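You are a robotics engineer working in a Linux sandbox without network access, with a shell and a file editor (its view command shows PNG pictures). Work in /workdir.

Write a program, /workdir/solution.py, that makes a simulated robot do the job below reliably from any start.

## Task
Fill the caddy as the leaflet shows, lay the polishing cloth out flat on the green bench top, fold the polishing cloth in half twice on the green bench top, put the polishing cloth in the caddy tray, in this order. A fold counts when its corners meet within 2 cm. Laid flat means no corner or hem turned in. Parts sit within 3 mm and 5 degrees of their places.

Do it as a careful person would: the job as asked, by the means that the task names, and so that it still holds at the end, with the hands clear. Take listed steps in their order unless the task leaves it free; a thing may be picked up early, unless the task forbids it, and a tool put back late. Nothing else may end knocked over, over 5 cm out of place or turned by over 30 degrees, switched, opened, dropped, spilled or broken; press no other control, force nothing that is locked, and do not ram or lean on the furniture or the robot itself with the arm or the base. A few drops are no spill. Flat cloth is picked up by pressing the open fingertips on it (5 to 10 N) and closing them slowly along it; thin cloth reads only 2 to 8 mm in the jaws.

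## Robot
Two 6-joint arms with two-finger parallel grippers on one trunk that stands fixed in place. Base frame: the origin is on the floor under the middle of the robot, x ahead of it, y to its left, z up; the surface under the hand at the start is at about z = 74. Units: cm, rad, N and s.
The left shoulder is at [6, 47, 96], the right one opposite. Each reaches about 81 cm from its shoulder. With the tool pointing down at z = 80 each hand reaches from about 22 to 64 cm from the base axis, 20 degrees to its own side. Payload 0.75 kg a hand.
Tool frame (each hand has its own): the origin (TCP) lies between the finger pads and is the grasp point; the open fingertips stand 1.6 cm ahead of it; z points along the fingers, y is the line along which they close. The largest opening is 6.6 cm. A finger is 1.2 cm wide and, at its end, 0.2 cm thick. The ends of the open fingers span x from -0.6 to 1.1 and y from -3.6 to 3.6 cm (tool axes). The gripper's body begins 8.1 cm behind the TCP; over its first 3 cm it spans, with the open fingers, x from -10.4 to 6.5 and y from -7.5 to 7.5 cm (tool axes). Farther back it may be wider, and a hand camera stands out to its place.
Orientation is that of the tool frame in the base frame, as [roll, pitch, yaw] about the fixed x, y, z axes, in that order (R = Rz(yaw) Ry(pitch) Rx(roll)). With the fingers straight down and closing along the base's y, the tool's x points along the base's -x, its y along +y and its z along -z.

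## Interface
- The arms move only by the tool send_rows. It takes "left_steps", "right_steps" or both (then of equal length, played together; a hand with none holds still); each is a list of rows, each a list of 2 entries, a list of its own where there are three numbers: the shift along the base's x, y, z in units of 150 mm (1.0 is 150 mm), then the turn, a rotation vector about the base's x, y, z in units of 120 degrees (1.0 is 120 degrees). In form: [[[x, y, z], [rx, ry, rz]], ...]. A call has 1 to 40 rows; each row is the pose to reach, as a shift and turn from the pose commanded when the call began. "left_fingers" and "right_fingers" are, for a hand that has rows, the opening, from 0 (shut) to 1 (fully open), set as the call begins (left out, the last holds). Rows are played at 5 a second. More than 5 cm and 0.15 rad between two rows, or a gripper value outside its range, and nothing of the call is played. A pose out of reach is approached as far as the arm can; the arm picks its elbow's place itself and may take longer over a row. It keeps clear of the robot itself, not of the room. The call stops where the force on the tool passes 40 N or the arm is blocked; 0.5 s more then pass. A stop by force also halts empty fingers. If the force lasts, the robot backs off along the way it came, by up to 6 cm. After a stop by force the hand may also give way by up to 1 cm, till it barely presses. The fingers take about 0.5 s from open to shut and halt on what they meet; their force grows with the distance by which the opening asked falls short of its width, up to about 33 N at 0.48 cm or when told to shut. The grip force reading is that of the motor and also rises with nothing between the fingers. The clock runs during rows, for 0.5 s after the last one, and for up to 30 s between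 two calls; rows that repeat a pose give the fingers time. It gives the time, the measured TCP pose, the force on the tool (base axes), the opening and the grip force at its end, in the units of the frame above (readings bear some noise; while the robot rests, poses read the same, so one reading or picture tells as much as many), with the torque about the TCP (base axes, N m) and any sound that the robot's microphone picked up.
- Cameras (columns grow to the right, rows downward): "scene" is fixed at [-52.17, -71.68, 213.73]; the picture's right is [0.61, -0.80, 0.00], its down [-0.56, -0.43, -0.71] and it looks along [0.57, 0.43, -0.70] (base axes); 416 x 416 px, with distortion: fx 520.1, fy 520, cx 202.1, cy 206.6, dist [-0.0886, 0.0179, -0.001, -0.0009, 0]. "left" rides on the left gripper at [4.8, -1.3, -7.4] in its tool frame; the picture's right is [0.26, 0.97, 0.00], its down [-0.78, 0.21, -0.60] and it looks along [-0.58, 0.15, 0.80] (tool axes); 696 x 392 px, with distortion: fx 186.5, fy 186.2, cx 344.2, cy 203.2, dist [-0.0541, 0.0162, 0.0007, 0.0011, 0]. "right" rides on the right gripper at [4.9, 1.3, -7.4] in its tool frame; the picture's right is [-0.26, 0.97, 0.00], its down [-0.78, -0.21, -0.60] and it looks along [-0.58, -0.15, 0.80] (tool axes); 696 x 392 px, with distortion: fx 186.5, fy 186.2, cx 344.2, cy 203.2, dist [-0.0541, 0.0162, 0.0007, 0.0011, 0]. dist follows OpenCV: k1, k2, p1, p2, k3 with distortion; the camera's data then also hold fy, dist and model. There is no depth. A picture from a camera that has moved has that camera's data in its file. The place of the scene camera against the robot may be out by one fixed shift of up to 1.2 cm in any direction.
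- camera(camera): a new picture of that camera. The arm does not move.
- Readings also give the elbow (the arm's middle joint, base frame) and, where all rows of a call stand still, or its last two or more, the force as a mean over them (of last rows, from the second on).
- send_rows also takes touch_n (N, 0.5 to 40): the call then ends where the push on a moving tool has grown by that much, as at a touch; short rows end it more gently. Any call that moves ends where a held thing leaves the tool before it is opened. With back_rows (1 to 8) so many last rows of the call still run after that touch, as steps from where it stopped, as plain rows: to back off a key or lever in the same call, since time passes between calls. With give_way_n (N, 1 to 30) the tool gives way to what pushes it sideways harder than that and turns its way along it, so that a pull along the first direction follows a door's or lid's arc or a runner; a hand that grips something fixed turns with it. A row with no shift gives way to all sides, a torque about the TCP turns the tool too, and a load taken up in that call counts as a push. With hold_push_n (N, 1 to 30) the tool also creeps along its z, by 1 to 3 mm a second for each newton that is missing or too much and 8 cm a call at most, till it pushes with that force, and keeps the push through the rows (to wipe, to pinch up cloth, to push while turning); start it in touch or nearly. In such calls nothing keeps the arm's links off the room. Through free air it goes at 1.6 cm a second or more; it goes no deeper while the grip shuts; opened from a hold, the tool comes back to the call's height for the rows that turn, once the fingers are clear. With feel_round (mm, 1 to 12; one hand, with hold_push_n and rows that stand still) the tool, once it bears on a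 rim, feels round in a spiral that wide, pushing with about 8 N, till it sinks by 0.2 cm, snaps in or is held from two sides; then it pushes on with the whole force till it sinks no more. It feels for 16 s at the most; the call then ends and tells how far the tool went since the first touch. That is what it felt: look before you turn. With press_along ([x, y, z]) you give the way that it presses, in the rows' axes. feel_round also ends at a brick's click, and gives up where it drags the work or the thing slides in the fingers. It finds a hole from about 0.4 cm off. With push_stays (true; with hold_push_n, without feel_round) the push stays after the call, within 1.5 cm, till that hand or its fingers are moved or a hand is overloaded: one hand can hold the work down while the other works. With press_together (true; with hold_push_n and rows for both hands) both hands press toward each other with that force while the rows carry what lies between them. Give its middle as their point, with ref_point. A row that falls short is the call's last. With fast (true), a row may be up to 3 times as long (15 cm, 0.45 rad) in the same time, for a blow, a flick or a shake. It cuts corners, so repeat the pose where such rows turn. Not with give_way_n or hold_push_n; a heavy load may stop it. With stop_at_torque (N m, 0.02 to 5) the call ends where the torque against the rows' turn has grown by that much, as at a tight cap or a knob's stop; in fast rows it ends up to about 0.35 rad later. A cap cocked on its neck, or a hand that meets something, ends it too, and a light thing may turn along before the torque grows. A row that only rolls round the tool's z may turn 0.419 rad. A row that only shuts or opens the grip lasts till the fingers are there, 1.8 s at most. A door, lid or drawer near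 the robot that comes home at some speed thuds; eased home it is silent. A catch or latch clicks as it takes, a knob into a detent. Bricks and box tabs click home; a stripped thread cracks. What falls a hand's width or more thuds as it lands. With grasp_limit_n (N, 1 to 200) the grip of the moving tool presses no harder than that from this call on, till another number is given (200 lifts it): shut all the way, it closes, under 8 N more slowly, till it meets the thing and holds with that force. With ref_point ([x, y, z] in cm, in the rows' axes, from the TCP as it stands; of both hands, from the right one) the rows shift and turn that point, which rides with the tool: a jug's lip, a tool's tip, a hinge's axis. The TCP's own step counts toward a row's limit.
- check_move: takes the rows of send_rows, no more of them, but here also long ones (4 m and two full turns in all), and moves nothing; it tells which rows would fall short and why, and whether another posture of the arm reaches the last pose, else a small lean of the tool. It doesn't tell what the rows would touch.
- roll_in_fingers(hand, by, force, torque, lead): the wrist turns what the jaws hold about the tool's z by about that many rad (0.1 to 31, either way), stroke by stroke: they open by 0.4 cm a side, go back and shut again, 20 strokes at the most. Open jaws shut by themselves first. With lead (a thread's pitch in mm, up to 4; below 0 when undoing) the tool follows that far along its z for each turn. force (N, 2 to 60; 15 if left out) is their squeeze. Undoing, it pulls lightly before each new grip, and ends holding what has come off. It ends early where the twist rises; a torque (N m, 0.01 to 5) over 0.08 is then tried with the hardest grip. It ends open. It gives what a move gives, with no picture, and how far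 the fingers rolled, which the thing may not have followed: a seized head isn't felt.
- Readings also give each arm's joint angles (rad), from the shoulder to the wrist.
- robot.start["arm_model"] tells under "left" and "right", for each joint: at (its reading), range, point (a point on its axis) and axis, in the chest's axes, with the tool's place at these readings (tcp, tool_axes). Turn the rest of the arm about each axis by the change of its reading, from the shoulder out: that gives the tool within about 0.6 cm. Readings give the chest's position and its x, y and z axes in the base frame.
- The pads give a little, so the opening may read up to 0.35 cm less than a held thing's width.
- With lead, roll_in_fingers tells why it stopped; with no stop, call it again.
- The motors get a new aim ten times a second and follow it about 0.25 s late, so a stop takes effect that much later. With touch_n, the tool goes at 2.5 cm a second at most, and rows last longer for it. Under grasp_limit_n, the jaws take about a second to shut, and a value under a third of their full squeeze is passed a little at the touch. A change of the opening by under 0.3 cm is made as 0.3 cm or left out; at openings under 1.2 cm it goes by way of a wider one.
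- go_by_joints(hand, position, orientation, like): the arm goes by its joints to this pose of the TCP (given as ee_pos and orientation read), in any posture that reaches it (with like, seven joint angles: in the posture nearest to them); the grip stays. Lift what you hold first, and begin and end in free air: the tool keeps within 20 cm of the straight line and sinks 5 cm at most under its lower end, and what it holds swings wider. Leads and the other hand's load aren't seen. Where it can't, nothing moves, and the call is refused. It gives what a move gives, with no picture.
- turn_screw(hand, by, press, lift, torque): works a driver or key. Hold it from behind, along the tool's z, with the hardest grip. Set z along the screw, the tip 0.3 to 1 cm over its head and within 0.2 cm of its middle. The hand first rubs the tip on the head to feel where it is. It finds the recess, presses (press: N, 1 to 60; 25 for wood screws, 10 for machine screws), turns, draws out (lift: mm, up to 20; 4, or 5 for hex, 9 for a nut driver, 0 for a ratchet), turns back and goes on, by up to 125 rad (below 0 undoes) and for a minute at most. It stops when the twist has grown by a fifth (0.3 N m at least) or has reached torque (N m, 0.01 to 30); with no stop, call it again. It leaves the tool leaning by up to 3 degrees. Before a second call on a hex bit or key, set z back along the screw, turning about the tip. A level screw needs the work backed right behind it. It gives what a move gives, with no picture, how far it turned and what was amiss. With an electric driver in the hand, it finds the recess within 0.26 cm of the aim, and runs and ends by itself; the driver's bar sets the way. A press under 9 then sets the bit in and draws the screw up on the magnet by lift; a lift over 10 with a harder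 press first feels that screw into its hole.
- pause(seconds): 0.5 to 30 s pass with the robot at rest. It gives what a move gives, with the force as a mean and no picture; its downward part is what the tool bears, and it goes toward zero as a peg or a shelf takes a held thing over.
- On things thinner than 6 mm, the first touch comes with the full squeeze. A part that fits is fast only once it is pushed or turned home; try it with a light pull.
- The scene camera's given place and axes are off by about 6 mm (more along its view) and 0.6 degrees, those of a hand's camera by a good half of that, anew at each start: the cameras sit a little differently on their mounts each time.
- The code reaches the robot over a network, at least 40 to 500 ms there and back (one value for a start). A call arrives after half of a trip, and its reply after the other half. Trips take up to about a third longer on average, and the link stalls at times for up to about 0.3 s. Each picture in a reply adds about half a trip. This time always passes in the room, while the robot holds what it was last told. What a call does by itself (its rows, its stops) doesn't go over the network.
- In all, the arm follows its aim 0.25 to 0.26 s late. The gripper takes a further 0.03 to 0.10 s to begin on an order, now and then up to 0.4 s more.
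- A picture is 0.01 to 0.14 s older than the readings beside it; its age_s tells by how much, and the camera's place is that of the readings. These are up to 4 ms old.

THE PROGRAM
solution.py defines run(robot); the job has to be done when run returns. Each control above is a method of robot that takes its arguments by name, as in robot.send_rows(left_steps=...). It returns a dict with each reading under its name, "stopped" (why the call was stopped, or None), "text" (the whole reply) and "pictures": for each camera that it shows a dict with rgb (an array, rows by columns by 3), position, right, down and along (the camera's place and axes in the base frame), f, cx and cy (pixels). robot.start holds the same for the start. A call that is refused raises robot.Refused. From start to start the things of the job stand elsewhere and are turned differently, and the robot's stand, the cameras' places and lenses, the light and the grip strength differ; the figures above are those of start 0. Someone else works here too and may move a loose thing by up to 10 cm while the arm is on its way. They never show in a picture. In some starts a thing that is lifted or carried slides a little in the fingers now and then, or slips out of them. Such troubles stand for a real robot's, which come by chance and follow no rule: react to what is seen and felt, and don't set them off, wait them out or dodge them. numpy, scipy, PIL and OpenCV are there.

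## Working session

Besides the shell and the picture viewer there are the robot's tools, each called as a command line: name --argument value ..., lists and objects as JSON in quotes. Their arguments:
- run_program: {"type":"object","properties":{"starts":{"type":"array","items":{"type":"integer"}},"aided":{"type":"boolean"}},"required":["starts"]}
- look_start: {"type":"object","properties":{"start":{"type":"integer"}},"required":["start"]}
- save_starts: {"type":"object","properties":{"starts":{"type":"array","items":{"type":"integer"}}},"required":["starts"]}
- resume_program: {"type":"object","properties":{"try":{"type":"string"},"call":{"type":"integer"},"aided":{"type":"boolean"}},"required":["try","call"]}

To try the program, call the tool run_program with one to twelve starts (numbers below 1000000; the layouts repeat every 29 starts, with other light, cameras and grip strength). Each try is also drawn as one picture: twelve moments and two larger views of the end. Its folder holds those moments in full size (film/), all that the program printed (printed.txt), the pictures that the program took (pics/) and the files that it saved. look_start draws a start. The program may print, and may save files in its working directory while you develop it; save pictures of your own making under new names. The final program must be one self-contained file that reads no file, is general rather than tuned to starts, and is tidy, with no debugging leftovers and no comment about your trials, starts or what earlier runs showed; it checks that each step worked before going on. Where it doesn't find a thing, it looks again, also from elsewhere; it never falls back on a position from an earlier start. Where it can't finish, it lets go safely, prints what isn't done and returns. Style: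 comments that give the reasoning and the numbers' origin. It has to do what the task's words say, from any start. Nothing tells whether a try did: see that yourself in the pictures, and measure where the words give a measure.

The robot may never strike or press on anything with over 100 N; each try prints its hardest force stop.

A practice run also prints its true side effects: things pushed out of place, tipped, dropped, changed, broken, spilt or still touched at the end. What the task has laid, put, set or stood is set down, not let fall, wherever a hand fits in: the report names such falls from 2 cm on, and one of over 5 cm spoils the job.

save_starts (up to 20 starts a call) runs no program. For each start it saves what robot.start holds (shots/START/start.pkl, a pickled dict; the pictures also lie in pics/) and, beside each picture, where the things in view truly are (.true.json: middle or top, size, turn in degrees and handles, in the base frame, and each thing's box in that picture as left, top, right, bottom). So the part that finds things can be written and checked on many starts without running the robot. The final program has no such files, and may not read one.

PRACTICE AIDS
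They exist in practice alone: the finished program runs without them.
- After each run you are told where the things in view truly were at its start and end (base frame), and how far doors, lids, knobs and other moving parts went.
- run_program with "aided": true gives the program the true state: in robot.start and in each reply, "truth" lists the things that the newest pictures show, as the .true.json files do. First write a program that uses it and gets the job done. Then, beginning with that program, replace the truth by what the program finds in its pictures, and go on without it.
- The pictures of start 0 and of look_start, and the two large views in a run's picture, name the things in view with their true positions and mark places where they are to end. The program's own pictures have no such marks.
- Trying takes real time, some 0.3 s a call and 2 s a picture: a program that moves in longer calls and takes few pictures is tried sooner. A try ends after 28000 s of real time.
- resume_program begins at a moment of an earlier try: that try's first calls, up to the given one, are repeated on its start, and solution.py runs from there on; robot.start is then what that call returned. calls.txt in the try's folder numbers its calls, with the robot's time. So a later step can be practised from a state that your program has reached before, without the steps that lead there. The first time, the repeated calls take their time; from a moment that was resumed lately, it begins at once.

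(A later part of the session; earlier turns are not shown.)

```bash
cd /workdir && cat src/a_geom.py src/b_view.py
```

```text
import cv2
import numpy as np
from scipy.ndimage import gaussian_filter, gaussian_filter1d
from scipy.optimize import least_squares
from scipy.spatial.transform import Rotation

# Lengths are in cm and angles in rad unless a name or a comment says degrees.

BENCH_Z = 74.0                        # the bench top, from the robot's description
UP = np.array([0.0, 0.0, 1.0])


class Trouble(Exception):
    """A step that could not be done, with the reason."""


# ---------------------------------------------------------------- geometry

def rot_x(a):
    c, s = np.cos(a), np.sin(a)
    return np.array([[1, 0, 0], [0, c, -s], [0, s, c]])


def rot_y(a):
    c, s = np.cos(a), np.sin(a)
    return np.array([[c, 0, s], [0, 1, 0], [-s, 0, c]])


def rot_z(a):
    c, s = np.cos(a), np.sin(a)
    return np.array([[c, -s, 0], [s, c, 0], [0, 0, 1]])


def rot_of(vector):
    return cv2.Rodrigues(np.asarray(vector, float))[0]


def vector_of(rot):
    return Rotation.from_matrix(rot).as_rotvec()


def wrap(a, period=2 * np.pi):
    return (a + period / 2) % period - period / 2


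def norm(v):
    return np.linalg.norm(v, axis=-1)


def unit(v):
    v = np.asarray(v, float)
    return v / (norm(v)[..., None] + 1e-12)


def heading(v):
    return np.arctan2(v[1], v[0])


def flat(angle):
    """The level unit vector with this heading."""
    return np.array([np.cos(angle), np.sin(angle), 0.0])


def at_height(p, z):
    return np.array([p[0], p[1], z], float)


def turn_onto(a, b):
    """The least rotation that takes the unit vector a to b."""
    return rot_of(unit(np.cross(a, b)) * np.arctan2(norm(np.cross(a, b)), a @ b))


def frame_of(axis):
    """A rotation that takes the upward direction to the axis and keeps y level."""
    return rot_z(heading(axis)) @ rot_y(np.arccos(np.clip(axis[2], -1, 1)))


def tool(yaw, tilt=0.0, roll=0.0):
    """Fingers down, raised by tilt toward the heading yaw, then rolled about themselves.

    Without roll the jaws close level and across that heading, and the camera is behind them.
    """
    return rot_z(yaw) @ rot_y(-tilt) @ np.diag([-1.0, 1.0, -1.0]) @ rot_z(roll)


def aimed(target, distance, yaw, tilt, roll=0.0):
    """The tool pose that points at the target, which the camera then sees clear of the fingers."""
    rot = tool(yaw, np.radians(tilt), np.radians(roll))
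    return np.asarray(target, float) - rot[:, 2] * distance, rot


def lifted(pose, height):
    return pose[0] + UP * height, pose[1]


def blend(a, b, t):
    """The pose (position, rotation) a share t of the way from a to b."""
    return a[0] + (b[0] - a[0]) * t, rot_of(vector_of(b[1] @ a[1].T) * t) @ a[1]


def given_pose(picture):
    """A camera's position and axes (right, down, along) as its picture gives them."""
    axes = np.array([picture["right"], picture["down"], picture["along"]], float).T
    return np.array(picture["position"], float), Rotation.from_matrix(axes).as_matrix()


def eased(count):
    """Shares of a way for count rows: slow at both ends, so the soft joints don't overshoot."""
    speed = np.minimum(1.0, np.minimum(np.arange(1, count + 1) / 2, np.arange(count, 0, -1) / 3))
    return np.cumsum(speed) / speed.sum()


# ---------------------------------------------------------------- arms

# Link lengths as robot.start["arm_model"] gives them.
UPPER_ARM = np.array([5.955, 0.0, 30.0])
FOREARM, WRIST_TO_TCP = 30.0, 20.0
LINK_TO_TOOL = np.array([[0.0, 0.0, 1.0], [0.0, 1.0, 0.0], [-1.0, 0.0, 0.0]])
TIP = 1.6                             # the fingertips stand this far ahead of the TCP
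MAX_OPENING = 6.6
# Half the width of each joint's friction band: how far the command must lead before it moves.
FRICTION = np.radians([0.11, 0.9, 0.43, 0.15, 0.15, 0.12])


class Arm:
    """One arm: its kinematics, its state and the corrections found for its readings."""

    def __init__(self, name, start):
        self.name = name
        self.side = 1.0 if name == "left" else -1.0
        model = start["arm_model"][name]
        self.shoulder = np.array(start["chest position"]) + model["point"][1]
        self.limits = np.delete(np.array(model["range"]), 2, axis=0)    # the third is a dummy
        self.offsets = np.zeros(6)    # true joint angles less the read ones
        self.mount = np.zeros(6)      # shift and turn of the camera on its mount (tool axes)
        self.friction = FRICTION.copy()
        self.lead = np.zeros(6)       # the side of its friction band on which each joint rests
        self.read(start)
        self.command = self.forward(self.q)
        self.goal = self.pose
        (p, rot), (eye, axes) = self.pose, given_pose(start["pictures"][name])
        self.eye = (rot.T @ (eye - p), rot.T @ axes)      # the camera's given place on the tool

    def links(self, q):
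        """Elbow, wrist, TCP and the tool's rotation at the joint angles q."""
        turn = -self.side
        rot = rot_z(turn * q[0]) @ rot_y(q[1])
        elbow = self.shoulder + rot @ UPPER_ARM
        rot = rot @ rot_y(q[2] - np.pi / 2)
        wrist = elbow + rot[:, 0] * FOREARM
        rot = rot @ rot_x(turn * q[3]) @ rot_y(q[4]) @ rot_x(turn * q[5])
        return elbow, wrist, wrist + rot[:, 0] * WRIST_TO_TCP, rot @ LINK_TO_TOOL

    def forward(self, q):
        return self.links(q)[2:]

    def camera(self, q):
        """The true pose of the hand's camera at the joint readings q."""
        p, rot = self.forward(q + self.offsets)
        return p + rot @ (self.eye[0] + self.mount[:3]), rot @ rot_of(self.mount[3:]) @ self.eye[1]

    def inverse(self, pose, like=None):
        """Joint angles for a pose, elbow up and the wrist nearest to like; None out of reach."""
        turn = -self.side
        w = pose[0] - pose[1][:, 2] * WRIST_TO_TCP - self.shoulder
        out, upper = np.hypot(w[0], w[1]), norm(UPPER_ARM)
        cosine = (upper ** 2 + w @ w - FOREARM ** 2) / (2 * upper * norm(w))
        if abs(cosine) > 1:
            return None
        rise = np.arctan2(w[2], out) + np.arccos(cosine)
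        fore = np.arctan2(w[2] - upper * np.sin(rise), out - upper * np.cos(rise))
        q1 = np.pi / 2 - np.arctan2(UPPER_ARM[0], UPPER_ARM[2]) - rise
        m = (rot_z(heading(w)) @ rot_y(-fore)).T @ pose[1] @ LINK_TO_TOOL.T
        q = np.array([turn * heading(w), q1, np.pi / 2 - fore - q1,
                      turn * np.arctan2(m[1, 0], -m[2, 0]), np.arccos(np.clip(m[0, 0], -1, 1)),
                      turn * np.arctan2(m[0, 1], m[0, 2])])
        flipped = np.r_[q[:3], wrap(q[3] + np.pi), -q[4], wrap(q[5] + np.pi)]
        if like is None:              # the forearm rolled as little as possible
            return q if abs(q[3]) <= np.pi / 2 else flipped
        return min((q, flipped), key=lambda c: np.abs(c - like).sum())

    def within_limits(self, q):
        """Whether joint angles keep 1 cm from the stretched arm, and a margin to the limits."""
        return q[2] > 0.55 and np.all(q > self.limits[:, 0] + 0.1) and np.all(q < self.limits[:, 1] - 0.1)

    def reaches(self, pose, like=None):
        q = self.inverse(pose, like)
        return q is not None and self.within_limits(q)

    def read(self, reply):
        value = lambda key: reply[self.name + "_" + key]
        self.q = np.delete(np.array(value("joint angles")), 2)
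        # The pose is read more finely than the angles are, so the angles are refined from it.
        fine = self.inverse((np.array(value("ee_pos")),
                             Rotation.from_euler("xyz", value("orientation")).as_matrix()), self.q)
        if fine is not None and np.abs(fine - self.q).max() < 0.006:
            self.q = fine
        self.width = value("gripper_width")
        self.grip = value("grip_force")
        self.force = np.array(value("force"))

    @property
    def angles(self):
        return self.q + self.offsets

    @property
    def pose(self):
        """Where the tool truly is, as far as the calibration knows."""
        return self.forward(self.angles)

    def bearing(self, point):
        return heading(point - self.shoulder)

    def line(self, *poses, speed=15.0):
        """Joint angles, one set a row, for straight moves through the poses at speed cm/s."""
        poses = [self.goal, *poses]
        spans = [max(norm(b[0] - a[0]) / (speed / 5), norm(vector_of(b[1] @ a[1].T)) / 0.11, 1e-6)
                 for a, b in zip(poses, poses[1:])]
        ends = np.r_[0, np.cumsum(spans)]
        path = []
        for t in eased(int(np.ceil(ends[-1] + 1.5)) if ends[-1] > 0.3 else 1) * ends[-1]:
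            i = min(np.searchsorted(ends, t, "right"), len(spans)) - 1
            path.append(blend(poses[i], poses[i + 1], (t - ends[i]) / spans[i]))
        return self.follow(path)

    def follow(self, poses):
        path, q = [], self.angles
        for pose in poses:
            q = self.inverse(pose, q)
            if q is None:
                raise Trouble(f"the {self.name} hand can't reach {np.round(pose[0])}")
            path.append(q)
        return path

    def swing(self, *poses, speed=18.0):
        """Like line, but straight in the joints: safe through the wrist's singular posture."""
        qs = [self.angles] + [self.inverse(pose) for pose in poses]
        if any(q is None for q in qs):
            raise Trouble(f"the {self.name} hand can't reach {np.round(poses[-1][0])}")
        dense = np.vstack([np.linspace(a, b, 20)[:-1] for a, b in zip(qs, qs[1:])] + [qs[-1]])
        way = [self.forward(q) for q in dense]
        ends = np.r_[0, np.cumsum([max(norm(b[0] - a[0]) / (speed / 5), np.abs(dq).max() / 0.2,
                                       norm(vector_of(b[1] @ a[1].T)) / 0.11, 1e-6)
                                   for a, b, dq in zip(way, way[1:], np.diff(dense, axis=0))])]
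        shares = eased(int(np.ceil(ends[-1] + 1.5))) * ends[-1]
        return list(np.array([np.interp(shares, ends, column) for column in dense.T]).T)

    def commands(self, path):
        """The poses to command for a path: each joint is led by its friction band."""
        out, before = [], self.angles
        for q in path:
            moving = np.abs(q - before) > 4e-4
            self.lead = np.where(moving, np.sign(q - before), self.lead)
            before = np.where(moving, q, before)
            out.append(self.forward(q - self.offsets + self.friction * self.lead))
        return out

    def resync(self):
        """Take the command to be what it must be if the arm rests freely where it is read."""
        self.command = self.forward(self.q + self.friction * self.lead)


class Rig:
    """The robot's calls, in true poses."""

    def __init__(self, robot):
        self.robot = robot
        self.left, self.right = Arm("left", robot.start), Arm("right", robot.start)
        self.arms = (self.left, self.right)

    def update(self, reply):
        for arm in self.arms:
            arm.read(reply)

    def play(self, paths, opening=None, hold=0, free=True, **options):
        """Play {arm: path} together and return why the robot stopped, or None.

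        opening is {arm: cm}; hold repeats the last row; free=False says that the hand may
        lean on something, so that where it rests tells nothing about its command.
        """
        count = max(len(path) for path in paths.values())
        plans = {}
        for arm, path in paths.items():
            path = np.array([arm.angles, *path])
            shares = np.linspace(0, len(path) - 1, count + 1)[1:]
            rows = np.array([np.interp(shares, np.arange(len(path)), c) for c in path.T]).T
            plans[arm] = [arm.command] + arm.commands(rows)
            arm.goal = arm.forward(rows[-1])
        # A row may be 5 cm and 0.15 rad long at most; longer ones are cut for both hands alike.
        cuts = [max(int(max(norm(p[i + 1][0] - p[i][0]) / 4.9,
                            norm(vector_of(p[i + 1][1] @ p[i][1].T)) / 0.147)) + 1
                    for p in plans.values()) for i in range(count)]
        for arm, p in plans.items():
            plans[arm] = [blend(p[i], p[i + 1], (k + 1) / n)
                          for i, n in enumerate(cuts) for k in range(n)] + p[-1:] * hold
        for arm, cm in (opening or {}).items():
            options[arm.name + "_fingers"] = float(np.clip(cm / MAX_OPENING, 0, 1))
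        stopped = None
        for first in range(0, sum(cuts) + hold, 40):
            for arm, plan in plans.items():
                chunk, (p0, rot0) = plan[first:first + 40], arm.command
                options[arm.name + "_steps"] = [
                    [((p - p0) / 15).tolist(), (vector_of(rot @ rot0.T) / np.radians(120)).tolist()]
                    for p, rot in chunk]
                arm.command = chunk[-1]
            reply = self.robot.send_rows(**options)
            self.update(reply)
            stopped = reply["stopped"] or ("out of reach" if "out of reach" in reply["text"] else None)
            if stopped:
                break
        for arm in plans:
            if free or stopped:
                arm.resync()
            if stopped:
                arm.goal = arm.pose
        return stopped

    def look(self, arm=None):
        """A new picture from an arm's camera, or from the scene camera."""
        name = arm.name if arm else "scene"
        return View(self.robot.camera(camera=name)["pictures"][name], arm)

    def move(self, arm, *poses, speed=15.0, opening=None, **options):
        return self.play({arm: arm.line(*poses, speed=speed)},
                         None if opening is None else {arm: opening}, **options)

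    def swing(self, arm, *poses, speed=18.0, opening=None, **options):
        return self.play({arm: arm.swing(*poses, speed=speed)},
                         None if opening is None else {arm: opening}, **options)

    def jaws(self, arm, opening, rows=3, **options):
        """Open or shut the jaws with the command left as it is."""
        reply = self.robot.send_rows(**{
            arm.name + "_steps": [[[0, 0, 0], [0, 0, 0]]] * rows,
            arm.name + "_fingers": float(np.clip(opening / MAX_OPENING, 0, 1))}, **options)
        self.update(reply)

    def settle(self, arm, pose, tolerance=0.1, tries=4):
        """Correct the last millimetres, in free air, till the tool is at the pose."""
        for _ in range(tries):
            now = arm.pose
            if norm(now[0] - pose[0]) + 8 * norm(vector_of(now[1] @ pose[1].T)) < tolerance:
                break
            before, aim, lead = arm.angles, arm.follow([pose])[0], arm.lead
            aim = np.where(np.abs(aim - before) > 0.001, aim, before)
            if self.play({arm: [aim]}, hold=1):
                break
            # A joint that turned round and went too far has less friction than was thought.
            over = (arm.angles - aim) * arm.lead * (arm.lead == -lead)
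            arm.friction = np.clip(arm.friction - 0.3 * over, 0.2 * FRICTION, 1.4 * FRICTION)
            arm.resync()
        arm.goal = pose

    def shut(self, arm):
        """Shut the jaws and wait till they have come to rest."""
        self.jaws(arm, 0)
        for _ in range(8):
            before = arm.width
            self.jaws(arm, 0, rows=2)
            if before - arm.width < 0.03 and arm.grip > 6:
                break


# ---------------------------------------------------------------- pictures

BENCH_GREEN = (0.89, 1.0, 0.85)       # the bench's red, green and blue in an average picture


def finger_hull(grow=0.0):
    """Corners of one finger in tool axes, with y measured outward from its inner face.

    A wedge with a round hump on the camera's side, triangulated from the hand cameras.
    """
    hump = [(2.0 + 0.9 * np.cos(a), y, -5.1 + 0.9 * np.sin(a))
            for a in np.radians([-40, 0, 30, 60, 90]) for y in (0.0, 2.5)]
    rest = [(x, y, TIP) for x in (-0.6, 0.9) for y in (0.0, 0.25)] + [
        (x, y, z) for x, z in ((-2.0, -5.6), (2.2, -6.6), (0.0, -7.5)) for y in (0.0, 2.6)]
    corners = np.array(hump + rest)
    return corners + grow * np.sign(corners - [0.2, 0.1, -3.0])


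def colours_of(rgb):
    """Hue in degrees, saturation from 0 to 1 and value from 0 to 255, with the cast taken out.

    The bench is in every picture, so its green serves as the reference for the white balance.
    """
    smooth = cv2.GaussianBlur(rgb, (0, 0), 0.7)
    hue, sat, val = cv2.split(cv2.cvtColor(smooth, cv2.COLOR_RGB2HSV))
    bench = (hue > 62) & (hue < 170) & (sat > 0.08) & (sat < 0.3) & (val > 90) & (val < 240)
    if bench.sum() > 3000:
        smooth *= np.median(smooth[bench][:, 1:2] / smooth[bench], axis=0) * np.float32(BENCH_GREEN)
    return cv2.split(cv2.cvtColor(smooth, cv2.COLOR_RGB2HSV))


def ramp(values, zero, one):
    return np.clip((values - zero) / (one - zero), 0, 1)


class View:
    """One picture, and where its camera truly was as far as the calibration knows."""

    def __init__(self, picture, arm=None):
        self.rgb = np.asarray(picture["rgb"], np.float32)
        self.size = np.array(self.rgb.shape[1::-1])
        self.focal = np.array([picture["f"], picture.get("fy", picture["f"])], float)
        self.centre = np.array([picture["cx"], picture["cy"]], float)
        self.dist = np.array(picture.get("dist", np.zeros(5)), float)
        self.arm = arm
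        self.pose = given_pose(picture)
        self.hue, self.sat, self.val = colours_of(self.rgb)
        self.cache = {}
        self.free = np.ones(self.rgb.shape[:2], np.float32)      # 0 where the fingers hide things
        if arm:
            self.q, self.width = arm.q.copy(), arm.width
            self.refresh()

    def refresh(self):
        """Take up the arm's present calibration."""
        self.pose = self.arm.camera(self.q)
        p, rot = self.arm.forward(self.q + self.arm.offsets)
        self.free[:], self.cache = 1, {}
        for side in (1, -1):
            corners = p + ((finger_hull(0.12) + [0, self.width / 2, 0]) * [1, side, 1]) @ rot.T
            # Points along the edges too, as the corners next to the lens leave the picture.
            shares = np.linspace(0, 1, 12)[:, None, None, None]
            pixels = self.project(corners * shares + corners[:, None] * (1 - shares), spread=20)
            pixels = pixels[pixels[..., 0] > -9e3]
            cv2.fillConvexPoly(self.free, cv2.convexHull(pixels.astype(np.int32)), 0)

    def project(self, points, pose=None, spread=6.0):
        """Pixels of points; far outside for those behind the camera or beyond its lens model."""
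        p, rot = pose or self.pose
        c = (np.asarray(points, float) - p) @ rot
        x, y = np.moveaxis(c[..., :2] / np.maximum(c[..., 2:], 1e-3), -1, 0)
        r2 = x * x + y * y
        k1, k2, p1, p2, _ = self.dist
        gain = 1 + k1 * np.minimum(r2, 6) + k2 * np.minimum(r2, 6) ** 2
        pixels = np.stack([x * gain + 2 * p1 * x * y + p2 * (r2 + 2 * x * x),
                           y * gain + 2 * p2 * x * y + p1 * (r2 + 2 * y * y)], -1)
        pixels = pixels * self.focal + self.centre
        pixels[(r2 > spread) | (c[..., 2] < 0.3)] = -1e4
        return pixels

    def rays(self, pixels):
        pixels = np.asarray(pixels, float)
        lens = np.array([[self.focal[0], 0, self.centre[0]], [0, self.focal[1], self.centre[1]],
                         [0, 0, 1]])
        xy = cv2.undistortPointsIter(pixels.reshape(-1, 1, 2), lens, self.dist, None, None,
                                     (3, 30, 1e-6)).reshape(-1, 2)
        return unit(np.c_[xy, np.ones(len(xy))] @ self.pose[1].T).reshape(*pixels.shape[:-1], 3)

    def on_level(self, pixels, z):
        """Where the pixels' rays meet the level z."""
        rays = self.rays(pixels)
        return self.pose[0] + rays * ((z - self.pose[0][2]) / np.minimum(rays[..., 2:], -1e-3))

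    def hue_near(self, hue, within):
        """1 for pixels within so many degrees of a hue, falling to 0 at half as many again."""
        return ramp(np.abs(wrap(self.hue - hue, 360)), 1.5 * within, within)

    def bench(self):
        return self.hue_near(108, 36) * ramp(self.sat, 0.05, 0.09) * ramp(self.sat, 0.38, 0.3)


def sample(image, pixels):
    """The image at these pixels, interpolated; 0 outside it."""
    flat_list = np.asarray(pixels, np.float32).reshape(-1, 2)
    padded = np.vstack([flat_list, np.zeros((-len(flat_list) % 256 or 256, 2), np.float32)])
    values = cv2.remap(image, padded.reshape(-1, 256, 2), None, cv2.INTER_LINEAR)
    tail = image.shape[2:]
    return values.reshape(-1, *tail)[:len(flat_list)].reshape(*np.shape(pixels)[:-1], *tail)


def grid(xs, ys, z):
    return np.stack(np.broadcast_arrays(xs[:, None], ys[None, :], z), -1)


def edge_normals(view, points, tangents, outward, pose=None):
    """Pixels of points on an outline, and the outward unit normals there in the picture."""
    pixels = view.project(points, pose)
    along = unit(view.project(points + 0.05 * tangents, pose) - pixels)
    normals = np.c_[-along[:, 1], along[:, 0]]
    flip = np.sign(((view.project(points + 0.05 * outward, pose) - pixels) * normals).sum(1))
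    return pixels, normals * flip[:, None]


def strongest_peak(strength, allowed, steps, reach):
    """For each row, the offset and height of the best peak within reach, nearer ones favoured."""
    peak = (strength >= np.roll(strength, 1, 1)) & (strength >= np.roll(strength, -1, 1))
    score = np.where(peak & allowed & (np.abs(steps) <= reach),
                     strength * np.exp(-0.5 * (steps / reach) ** 2), 0)
    rows, i = np.arange(len(score)), np.clip(score.argmax(1), 1, len(steps) - 2)
    before, at, after = (strength[rows, i + k] for k in (-1, 0, 1))
    fine = 0.5 * (before - after) / np.minimum(before - 2 * at + after, -1e-6)
    return steps[i] + np.clip(fine, -1, 1) * (steps[1] - steps[0]), score[rows, i]


def match_shape(votes, xs, ys, pattern, reach, yaws, near=None):
    """The place (x, y, yaw) where a shape fits best into maps of votes, and its mean vote.

    pattern(x, y) gives a weight map for each map of votes, in the shape's own frame, out to
    reach cm. With near, only places within 5 cm of it count.
    """
    cells = np.arange(-reach, reach + 0.01, xs[1] - xs[0])
    best = (None, -np.inf)
    for yaw in yaws:
        weights = pattern(*np.moveaxis(grid(cells, cells, 0.0) @ rot_z(yaw), -1, 0)[:2])
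        score = sum(cv2.filter2D(v, -1, w.astype(np.float32), borderType=cv2.BORDER_CONSTANT)
                    for v, w in zip(votes, weights)) / sum(w.sum() for w in weights)
        if near is not None:
            score[np.hypot(xs[:, None] - near[0], ys - near[1]) > 5] = -np.inf
        i, j = np.unravel_index(score.argmax(), score.shape)
        if score[i, j] > best[1]:
            best = (np.array([xs[i], ys[j], yaw]), score[i, j])
    return best


def votes_from_above(views, kinds, xs, ys, z):
    """For each kind of colour, a map of the level z: +1 for each view that shows it, else -1."""
    total = 0
    for view in views:
        maps = (2 * np.dstack(kinds(view)) - 1) * (view.free * (view.val > 35))[..., None]
        total = total + sample(maps.astype(np.float32), view.project(grid(xs, ys, z)))
    return cv2.split(total)
```

```bash
cd /workdir && cat src/e_scene.py src/g_work.py src/h_fill.py
```

```text
# ---------------------------------------------------------------- what stands in the way

BOARD_HALF, BOARD_TOP = np.array([16.0, 5.0]), 1.2
LEAFLET_HALF, LEAFLET_HEIGHT, LEAFLET_DEPTH = 21.0, 26.5, 13.4      # an A3 sheet leaning back


def hand_balls(opening):
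    """The hand as balls in tool axes: rows of x, y, z and radius."""
    balls = []
    for z in (TIP, 0.8, 0.0, -1.0, -2.2, -3.5, -5.0, -6.5):        # the fingers' wedges
        back = TIP - z
        xs = np.linspace(-0.6 - 0.195 * back, min(0.9 + 0.3 * back, 2.9), 3)
        balls += [(x, side * (opening / 2 + y), z, 0.0) for x in xs for side in (1, -1)
                  for y in (0.0, min(0.25 + 0.37 * back, 2.6))]
    # The body as the robot's description gives it, the camera's housing and the wrist.
    balls += [(x, y, -8.7, 1.0) for x in np.linspace(-9.8, 5.9, 9) for y in np.linspace(-6.9, 6.9, 8)]
    balls += [(x, y, -11.0, 1.0) for x in (-9.8, 5.9) for y in np.linspace(-6.9, 6.9, 8)]
    balls += [(5.8, y, -7.0, 1.2) for y in (-3.0, -1.0, 1.0, 3.0)]
    return np.array(balls + [(0, 0, z, 4.5) for z in (-13, -17, -21)])


class Scene:
    """Where the caddy, the board, the leaflet and the bottles are, and how to keep clear of them."""

    def __init__(self, arms, caddy):
        self.arms, self.caddy = arms, caddy
        self.board = self.leaflet = self.front = None
        self.bottles = [Bottle(name, self) for name in BOTTLES]

    def find_furniture(self, views):
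        """Find the bench's front edge, the board beside the caddy and the leaflet behind it."""
        xs, ys = np.arange(10, 95, 0.5), self.caddy[1] + np.arange(-45, 60, 0.5)

        def board(x, y):
            outside = np.maximum(np.abs(x) - BOARD_HALF[0], np.abs(y) - BOARD_HALF[1])
            return outside < 0, 2.0 * ((outside > 0.3) & (outside < 2))

        def leaflet(x, y):
            within = np.abs(y) < LEAFLET_HALF
            return (within & (x > 0.2) & (x < 1.8),
                    within & (x < -0.2) & (x > -1.8) | ~within & (np.abs(y) < 24) & (np.abs(x + 0.5) < 1.5))

        def paper(view):
            return ramp(view.sat, 0.3, 0.22) * ramp(view.val, 140, 170) * (1 - view.bench()), view.bench()

        votes = votes_from_above(views, lambda view: (wood(view), view.bench()), xs, ys, BENCH_Z + BOARD_TOP)
        votes[0][self.caddy_distance(grid(xs, ys, BENCH_Z)) < 0.5] = -1
        place, score = match_shape(votes, xs, ys, board, 20, np.radians(np.arange(-44, 45, 2)))
        self.board = place if score > 0.8 else None
        votes = votes_from_above(views, paper, xs, ys, BENCH_Z)
        # The front edge is where the green begins.
        green = np.tanh(votes[1][xs < self.caddy[0]] / 2).mean(1)
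        self.front = xs[np.cumsum(green + 0.2).argmin()] + 0.25
        place, score = match_shape([np.tanh(v / 2) for v in votes], xs, ys, leaflet, 25,
                                   np.radians(np.arange(-44, 45, 2)))
        self.leaflet = place if score > 0.25 else None

    def caddy_distance(self, points):
        origin, rot = caddy_pose(self.caddy)
        p = (points - origin) @ rot
        whole = box_distance(np.concatenate([np.abs(p[..., :2]) - CADDY_HALF, p[..., 2:] - CADDY_TOP], -1))
        inner = CADDY_HALF - CADDY_WALL
        in_tray = np.minimum.reduce([p[..., 0] + inner[0], BLOCK_X - p[..., 0], inner[1] - np.abs(p[..., 1])])
        over_tray = np.minimum(np.hypot(in_tray, np.maximum(p[..., 2] - CADDY_TOP, 0)), p[..., 2] - CADDY_FLOOR)
        return np.where(in_tray > 0, over_tray, whole)

    def hole(self, bottle):
        """Where the bottle's base belongs."""
        return in_caddy(self.caddy, (HOLE_X, HOLES[bottle.name][0], CADDY_FLOOR))

    def move_caddy(self, place):
        self.caddy = place
        for bottle in self.bottles:
            if bottle.seated:
                bottle.base = self.hole(bottle)

    def known(self, but=None):
        return [b for b in self.bottles if b is not but and b.base is not None]

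    def distance(self, points, skip=None, caddy=True):
        """From points to the nearest thing, with one bottle left out."""
        out = [points[..., 2] - BENCH_Z] + ([self.caddy_distance(points)] if caddy else [])
        for arm in self.arms:         # the robot's platform and the arms' feet, from the pictures
            p = points - arm.shoulder
            out += [box_distance(np.stack([p[..., 0] - 11.5, p[..., 2] + 12.5], -1)),
                    box_distance(np.stack([norm(p[..., :2]) - 8.5, p[..., 2] - 4.0], -1))]
        if self.board is not None:
            p = (points - at_height(self.board, BENCH_Z)) @ rot_z(self.board[2])
            out.append(box_distance(np.concatenate(
                [np.abs(p[..., :2]) - BOARD_HALF - 0.15, p[..., 2:] - BOARD_TOP], -1)))
        if self.leaflet is not None:
            x, y, z = np.moveaxis((points - at_height(self.leaflet, BENCH_Z)) @ rot_z(self.leaflet[2]), -1, 0)
            front = (z * LEAFLET_DEPTH - x * LEAFLET_HEIGHT) / np.hypot(LEAFLET_DEPTH, LEAFLET_HEIGHT)
            out.append(box_distance(np.stack([front, np.abs(y) - LEAFLET_HALF - 0.5, z - LEAFLET_HEIGHT], -1)))
        out += [bottle.distance(points) for bottle in self.known(skip)]
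        return np.minimum.reduce(out)

    def clearance(self, poses, balls, skip=None):
        """For each tool pose, the least gap between the balls that ride on it and the scene."""
        points = np.array([p + balls[:, :3] @ rot.T for p, rot in poses])
        return (self.distance(points, skip) - balls[:, 3]).min(1)

    def uncovered(self, view, but):
        """1 for the pixels that show neither the fingers nor a known bottle other than but."""
        mask = view.free.copy()
        for bottle in self.known(but):
            pixels = view.project(bottle.rims())
            if pixels.min() > -9e3:
                cv2.fillConvexPoly(mask, cv2.convexHull(pixels.astype(np.int32)), 0)
        return mask

    @staticmethod
    def raised(arm, pose, height):
        """The pose so much higher, and nearer as far as need be: higher up the arm reaches less far."""
        p = pose[0] + UP * height
        for _ in range(15):
            if arm.reaches((p, pose[1])):
                break
            p = p - flat(arm.bearing(p))
        return p, pose[1]

    def route(self, arm, goal, balls, skip=None):
        """Poses that lead the arm to the goal clear of things: straight if so, else over them."""
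        ends = min(self.clearance([arm.pose, goal], balls, skip).min(), 1.5)
        best = (-np.inf, [goal])
        for first, last in ((0, 0), (0, 4), (4, 0), (4, 4), (9, 4), (4, 9), (9, 9), (14, 9), (14, 14), (19, 19)):
            poses = [self.raised(arm, pose, height)
                     for pose, height in ((arm.pose, first), (goal, last)) if height] + [goal]
            try:
                path = np.array([arm.angles] + arm.swing(*poses, speed=8))
            except Trouble:
                continue
            gaps = self.clearance([arm.forward(q) for q in path], balls, skip)
            # Near the ends the gap can't be wider than it is there; on the way it should be 2 cm.
            way = np.array([arm.forward(q)[0] for q in path])
            away = np.minimum(norm(way - way[0]), norm(way - way[-1]))
            short = (gaps - np.minimum(2.0, ends - 0.25 + 0.3 * away)).min()
            if short >= 0:
                return poses
            best = max(best, (short, poses), key=lambda b: b[0])
        return best[1]


# ---------------------------------------------------------------- getting to know the workplace

# Views as the point looked at (from the caddy's middle), the distance, the heading (degrees off
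# the bearing from the shoulder), the tilt and the roll. Those of the caddy differ in every joint,
# so that the calibration can tell the joints' errors apart.
CADDY_VIEWS = {
    "left": [((4, 0), 26, 0, 10, 0), ((4, 0), 22, 0, 28, 60), ((8, 0), 17, 0, 20, -70),
             ((4, 0), 22, -69, 25, 0), ((4, 0), 22, 57, 25, 0)],
    "right": [((4, 0), 38, 0, 50, 0), ((4, 0), 34, -17, 48, 60), ((4, 0), 34, 11, 48, -60)]}
BOARD_VIEWS = [((16, 16), 24, 12, 18, 0), ((10, 22), 23, -63, 25, 0), ((-9, 22), 23, -78, 15, 0),
               ((-9, 22), 23, 90, 20, 0), ((8, 24), 23, 65, 25, 0)]
WIDER_VIEWS = [((14, 38), 24, 30, 22, 0), ((-4, 42), 24, 0, 15, 0), ((-4, 40), 24, -70, 22, 0),
               ((20, 4), 22, 20, 30, 0), ((14, -20), 28, 0, 42, 0), ((-6, -22), 26, 0, 35, 0),
               ((-12, 4), 22, 60, 15, 0)]
ABOVE_ALL = BENCH_Z + 17              # the TCP is clear of every bottle at this height


class Workplace:
    """The rig, and what its cameras have found out about the arms and the bench."""

    def __init__(self, robot):
        self.rig = Rig(robot)
        self.left, self.right = self.rig.arms
        self.scene = None

    def go(self, arm, pose, opening=None, load=None, speed=20.0):
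        """Move through free air to the pose; load is the bottle in the hand."""
        balls = hand_balls(max(arm.width, opening or 0))
        if load:
            balls = np.vstack([balls, load.balls()])
        for _ in range(3):
            poses = self.scene.route(arm, pose, balls, load) if self.scene else [pose]
            stopped = self.rig.swing(arm, *poses, opening=opening, speed=speed, hold=2)
            # A row that falls short ends its call, but the way can be taken up from there.
            if stopped != "out of reach":
                break
        if stopped and norm(arm.pose[0] - pose[0]) > 1.5:
            raise Trouble(f"the {arm.name} hand was stopped on its way: {stopped}")

    def park(self, arm):
        """Bring a hand up and to its own side, out of the other's way."""
        self.go(arm, (arm.shoulder + [30, 8 * arm.side, 4], tool(0.25 * arm.side)))

    def views(self, arm, table):
        """The pictures from those of a table's views that the arm reaches, one at a time."""
        for (dx, dy), distance, turn, tilt, roll in table:
            target = at_height(self.scene.caddy[:2] + [dx, dy], BENCH_Z + 2)
            pose = aimed(target, distance, arm.bearing(target) + np.radians(turn), tilt, roll)
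            if arm.reaches(pose):
                self.go(arm, pose, opening=0, speed=24)
                yield self.rig.look(arm)

    def get_acquainted(self):
        """Find the caddy, calibrate both arms on it, then find the bottles."""
        pictures = self.rig.robot.start["pictures"]
        views = [View(pictures["scene"])] + [View(pictures[arm.name], arm) for arm in self.rig.arms]
        self.park(self.right)
        place, score = match_caddy(views)
        for y in (25, 5, 45):
            if score < 0.45:
                self.go(self.left, aimed([45, y, BENCH_Z], 30, self.left.bearing([45, y, 0]), 12), opening=0)
                views.append(self.rig.look(self.left))
                place, score = match_caddy(views)
        if score < 0.3:
            raise Trouble("the caddy was not found")
        self.scene = Scene(self.rig.arms, place)
        calibration = Calibration(self.rig.arms, place)
        views = self.calibrate(self.left, calibration) + list(self.views(self.left, BOARD_VIEWS))
        self.park(self.left)
        self.calibrate(self.right, calibration)
        self.park(self.right)
        for view in views:
            view.refresh()
        self.find_bottles(views)

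    def calibrate(self, arm, calibration):
        views, used = [], 0
        for view in self.views(arm, CADDY_VIEWS[arm.name] * 2):
            views.append(view)
            used += calibration.add(view)
            self.scene.caddy = calibration.place
            if used == len(CADDY_VIEWS[arm.name]):
                break
        if used < 2:
            raise Trouble(f"the {arm.name} camera didn't make out the caddy")
        return views

    def caddy_in(self, view, reaches, spread):
        """The caddy's origin and rotation as this view shows them, and how many edge points fit."""
        (p, axes), _, count = register(view, self.scene.caddy, reaches, spread, self.scene.known())
        rot = view.pose[1] @ axes.T
        say("  count", count)
        return view.pose[0] - rot @ p, rot, count

    def look_again(self):
        """Find everything anew, after something has turned out not to be where it was."""
        scene = self.scene
        views = list(self.views(self.left, CADDY_VIEWS["left"][:1]))
        scene.caddy = match_caddy(views + [self.rig.look()])[0]
        views += self.views(self.left, CADDY_VIEWS["left"][1:])
        scene.caddy = match_caddy(views)[0]
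        for bottle in scene.bottles:
            bottle.base = scene.hole(bottle) if bottle.seated else None
        poses = [self.caddy_in(view, (8, 5, 3, 2.5), (1.0, 0.03)) for view in views]
        places = [[*p[:2], heading(rot[:, 0])] for p, rot, count in poses if count >= 35]
        if not places:
            raise Trouble("the caddy was not found again")
        scene.caddy = np.median(places, axis=0)
        self.find_bottles(views + list(self.views(self.left, BOARD_VIEWS)))

    def find_bottles(self, views):
        """Find the bottles in the views, with more views and farther afield if one is missing."""
        scene = self.scene
        scene.find_furniture(views)
        for bottle in scene.bottles:
            bottle.base, bottle.axis = scene.hole(bottle), UP
            bottle.seated = bottle.seated and bottle.sits_in_hole(views)
            bottle.base = bottle.base if bottle.seated else None
        for span, least in (((-16, 45), 0.5), ((-42, 60), 0.3)):
            # The white stick is the hardest to tell, so the others are ruled out first.
            missing = sorted((b for b in scene.bottles if b.base is None), key=lambda b: b.colour is None)
            if missing and least < 0.5:
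                views = views + list(self.views(self.left, WIDER_VIEWS))
            for bottle in missing:
                if bottle.search(views, np.arange(20, 80, 0.9), scene.caddy[1] + np.arange(*span, 0.9)) < least:
                    bottle.base = None
                else:
                    bottle.straighten()


# ---------------------------------------------------------------- filling the caddy

class Filling:
    """The left hand puts each bottle into its hole."""

    def __init__(self, work):
        self.work, self.rig, self.scene, self.arm = work, work.rig, work.scene, work.left
        self.planner = Planner(self.arm, self.scene)

    def run(self):
        mishaps = 0
        while mishaps < 10:
            todo = [b for b in self.scene.known() if not b.seated]
            bottle, plan = self.planner.next_move(todo)
            say("PLAN", bottle and (bottle.name, plan[0], plan[1][0], plan[2][0], np.array(plan[1][1])), self.rig.robot.t)
            if bottle and bottle.detours < 6:
                try:
                    self.transfer(bottle, *plan)
                    continue
                except Trouble as trouble:
                    say("TROUBLE", trouble); abort_check()
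                    mishaps += 1
                    self.free_hand(bottle)
            elif self.all_seated():
                return
            else:
                mishaps += 4
            self.work.look_again()
        raise Trouble("not in the caddy: " + ", ".join(b.name for b in self.scene.bottles if not b.seated))

    def all_seated(self):
        """Whether two new views show all the bottles upright and down in their holes."""
        if all(bottle.seated for bottle in self.scene.bottles):
            views = list(self.work.views(self.arm, [((10, 0), 22, 25, 35, 0), ((10, 0), 22, 0, 30, 40)]))
            for bottle in self.scene.bottles:
                bottle.seated = bottle.sits_in_hole(views)
        return all(bottle.seated for bottle in self.scene.bottles)

    def transfer(self, bottle, kind, pick, put):
        self.take(bottle, *pick[1:])
        if kind == "hole":
            self.insert(bottle, put[1])
        else:
            bottle.detours += 1
            self.set_down(bottle, put[1], *put[3:])
        self.let_go(bottle, put[2])
        if kind == "hole":
            bottle.seated = True

    def step(self, *poses, **options):
        stopped = self.rig.move(self.arm, *poses, **options)
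        if stopped:
            raise Trouble(f"the hand was stopped: {stopped}")

    def holds(self, bottle):
        """The pads give, so the opening reads up to 0.35 cm less than the bottle's width."""
        return self.arm.grip > 5 and -0.5 < self.arm.width - 2 * bottle.radius < 0.25

    def take(self, bottle, grip, yaw, opening):
        arm, frame = self.arm, frame_of(bottle.axis)
        pose = gripping(bottle.base, frame, yaw, grip)
        # Looked at from just above, the bottle is found with the same errors as the hand has.
        for _ in range(3):
            self.work.go(arm, lifted(pose, bottle.rise_over(pose)), opening=opening)
            view, before = self.rig.look(arm), bottle.at(grip[0])
            score = bottle.track(view)
            say(" hover", self.rig.robot.n, score, bottle.at(grip[0]) - before, true_of(self, bottle))
            if score < -0.05 or any(self.has_moved(other, view) for other in self.scene.known(bottle)):
                raise Trouble("something was moved")
            frame = turn_onto(frame[:, 2], bottle.axis) @ frame
            pose = gripping(bottle.base, frame, yaw, grip)
            if norm(bottle.at(grip[0]) - before) < 0.7:
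                break
            if not np.isfinite(self.planner.rate(bottle, [pose], [4])[0][0]):
                raise Trouble("the bottle has rolled")
        self.rig.settle(arm, lifted(pose, arm.pose[0][2] - pose[0][2]), 0.2, 2)
        self.step(pose, speed=7, hold=1)
        if arm.pose[0][2] > pose[0][2] + 0.8:
            raise Trouble("the fingers came down on something")
        self.rig.settle(arm, pose, 0.2, 2)
        self.rig.shut(arm)
        say(" shut", arm.width, arm.grip, arm.pose[0] - pose[0])
        if not self.holds(bottle):
            raise Trouble("the jaws missed the bottle")
        # The jaws have brought the bottle into the plane halfway between them.
        p, rot = arm.goal = arm.pose
        bottle.held = (rot.T @ (bottle.base - p) * [1, 0, 1], unit(rot.T @ bottle.axis * [1, 0, 1]))
        self.step(lifted(arm.pose, 3.5), speed=8)

    def has_moved(self, bottle, view):
        score, seen = bottle.shows_in([view])
        if seen > 0.5 and score < 0: say("  moved?", bottle.name, score, seen)
        return seen > 0.6 and score < -0.25

    def see_held(self, bottle):
        """Take a picture and find from it how the bottle sits in the jaws, as it may have slid."""
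        if not self.holds(bottle):
            raise Trouble("the bottle has slipped out")
        view, was = self.rig.look(self.arm), bottle.held
        bottle.find_in_hand(view, self.arm.pose)
        say(" held", self.rig.robot.n, bottle.held[0] - was[0], bottle.held[1] - was[1], true_of(self, bottle))
        if bottle.held[1] @ was[1] < 0.95:
            raise Trouble("the bottle has swung round in the jaws")
        return view

    def come_over(self, bottle, pose):
        self.work.go(self.arm, lifted(pose, 0.5), load=bottle)
        self.rig.settle(self.arm, pose, 0.3, 2)

    @staticmethod
    def placing(bottle, base, axis, like):
        """The tool pose nearest to like that gives the held bottle this base and axis."""
        rot = turn_onto(like[1] @ bottle.held[1], axis) @ like[1]
        return base - rot @ bottle.held[0], rot

    def set_down(self, bottle, pose, base, axis):
        self.come_over(bottle, lifted(pose, 3.5))
        self.see_held(bottle)
        pose = self.placing(bottle, base, axis, pose)
        self.step(lifted(pose, 0.8), speed=6)
        self.rig.settle(self.arm, lifted(pose, 0.8), 0.2, 2)
        # The arm is soft: aimed 0.35 cm too low, it sets the bottle down with some 3 N.
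        self.step(lifted(pose, -0.35), speed=3, hold=1, free=False)
        bottle.ride(self.arm.pose)
        say(" set", bottle.base - base)
        bottle.base, bottle.axis = at_height(bottle.base, base[2]), axis

    def see_mouth(self, bottle):
        """The middle of the hole's mouth, from the same picture as the bottle in the jaws."""
        view = self.see_held(bottle)
        for reaches, spread, enough in (((6, 4, 2.5), (0.3, 0.01), 30), ((16, 10, 6, 4, 2.5), (1.0, 0.03), 45)):
            origin, rot, count = self.work.caddy_in(view, reaches, spread)
            if count >= enough:       # the caddy is light and may have slid
                mouth = origin + rot @ [HOLE_X, HOLES[bottle.name][0], CADDY_TOP]
                say("  mouth", mouth - self.scene.hole(bottle) - UP * HOLE_DEPTH, "base-mouth", bottle.base - mouth)
                self.scene.move_caddy(self.scene.caddy + np.r_[(mouth - self.scene.hole(bottle))[:2], 0])
                return mouth
        if count < 10:
            raise Trouble("the caddy was moved")
        return self.scene.hole(bottle) + UP * HOLE_DEPTH      # the other bottles hide most of its edges

    def insert(self, bottle, pose):
        """Bring the base over its hole by sight and work it in.

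        The hole is only 1 mm wider all round, and the joints stick too much to hit that. So the
        bottle comes leaning: its low rim dips into the mouth and is pushed against the wall,
        which centres it, and there it is straightened.
        """
        arm, outward = self.arm, flat(heading(pose[1][:, 2]))
        self.come_over(bottle, lifted(pose, HOLE_DEPTH + 3.0))
        for way in (outward, -outward) * 3:
            mouth = self.see_mouth(bottle)

            def at(ahead, up, lean):
                return self.placing(bottle, mouth + way * ahead + UP * up, unit(UP + way * lean), pose)

            def depth():
                bottle.ride(arm.pose)
                say("   at", (bottle.base - mouth) @ np.c_[way, np.cross(UP, way), UP], arm.force.round())
                return mouth[2] - bottle.base[2]

            if not arm.reaches(at(0.3, 1.4, 0.15)):
                way = -way
            say("  way", way @ outward)
            self.step(at(-0.3, 1.4, 0.15), speed=5, hold=1)
            self.step(at(-0.3, 0.6, 0.15), speed=3, hold=1)
            depth()  # say(
            self.step(at(-0.3, -0.35, 0.15), speed=2, hold=1, free=False)
            depth()  # say(
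            self.step(at(0.25, -0.5, 0.15), speed=1, hold=1, free=False)
            depth()  # say(
            self.step(at(0.2, -0.6, 0.07), at(0.1, -0.8, 0), at(0, -1.3, 0), speed=1, hold=2, free=False)
            if depth() > 0.6:
                self.step(at(0, -HOLE_DEPTH - 0.35, 0), speed=3, hold=2, free=False)
                if depth() > HOLE_DEPTH - 0.7:
                    bottle.base, bottle.axis = self.scene.hole(bottle), UP
                    return
            self.step(at(0, 0.5, 0), at(0, 3.0, 0), speed=4, hold=1)
            self.step(at(0, 2.3, 0), speed=4, hold=2)
        raise Trouble("the bottle didn't go into its hole")

    def let_go(self, bottle, opening):
        arm = self.arm
        if not self.holds(bottle):
            raise Trouble("the bottle has slipped out")
        self.rig.jaws(arm, opening, rows=4)
        bottle.held = None
        arm.resync()
        arm.goal = arm.pose
        self.step(lifted(arm.pose, bottle.rise_over(arm.pose)), speed=9)

    def free_hand(self, bottle):
        """After a mishap: put down what is still held, and rise clear."""
        arm = self.arm
        for _ in range(3):
            try:
                if self.holds(bottle) and bottle.held:
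                    self.rig.swing(arm, self.scene.raised(arm, arm.pose, 3.5), speed=6, hold=1)
                    bottle.find_in_hand(self.rig.look(arm), arm.pose)
                    put = min((self.planner.put(bottle, grip_of(bottle.held), kind) for kind in ("stand", "lay")),
                              key=lambda put: put[0])
                    if np.isfinite(put[0]):
                        self.set_down(bottle, put[1], *put[3:])
                        self.let_go(bottle, put[2])
            except Trouble as trouble:
                say("  free_hand", trouble)
                continue
        bottle.held = None
        self.rig.jaws(arm, max(arm.width + 0.8, 2 * bottle.radius + 0.9))
        self.rig.swing(arm, self.scene.raised(arm, arm.pose, max(ABOVE_ALL - arm.pose[0][2], 1)), speed=9)
```

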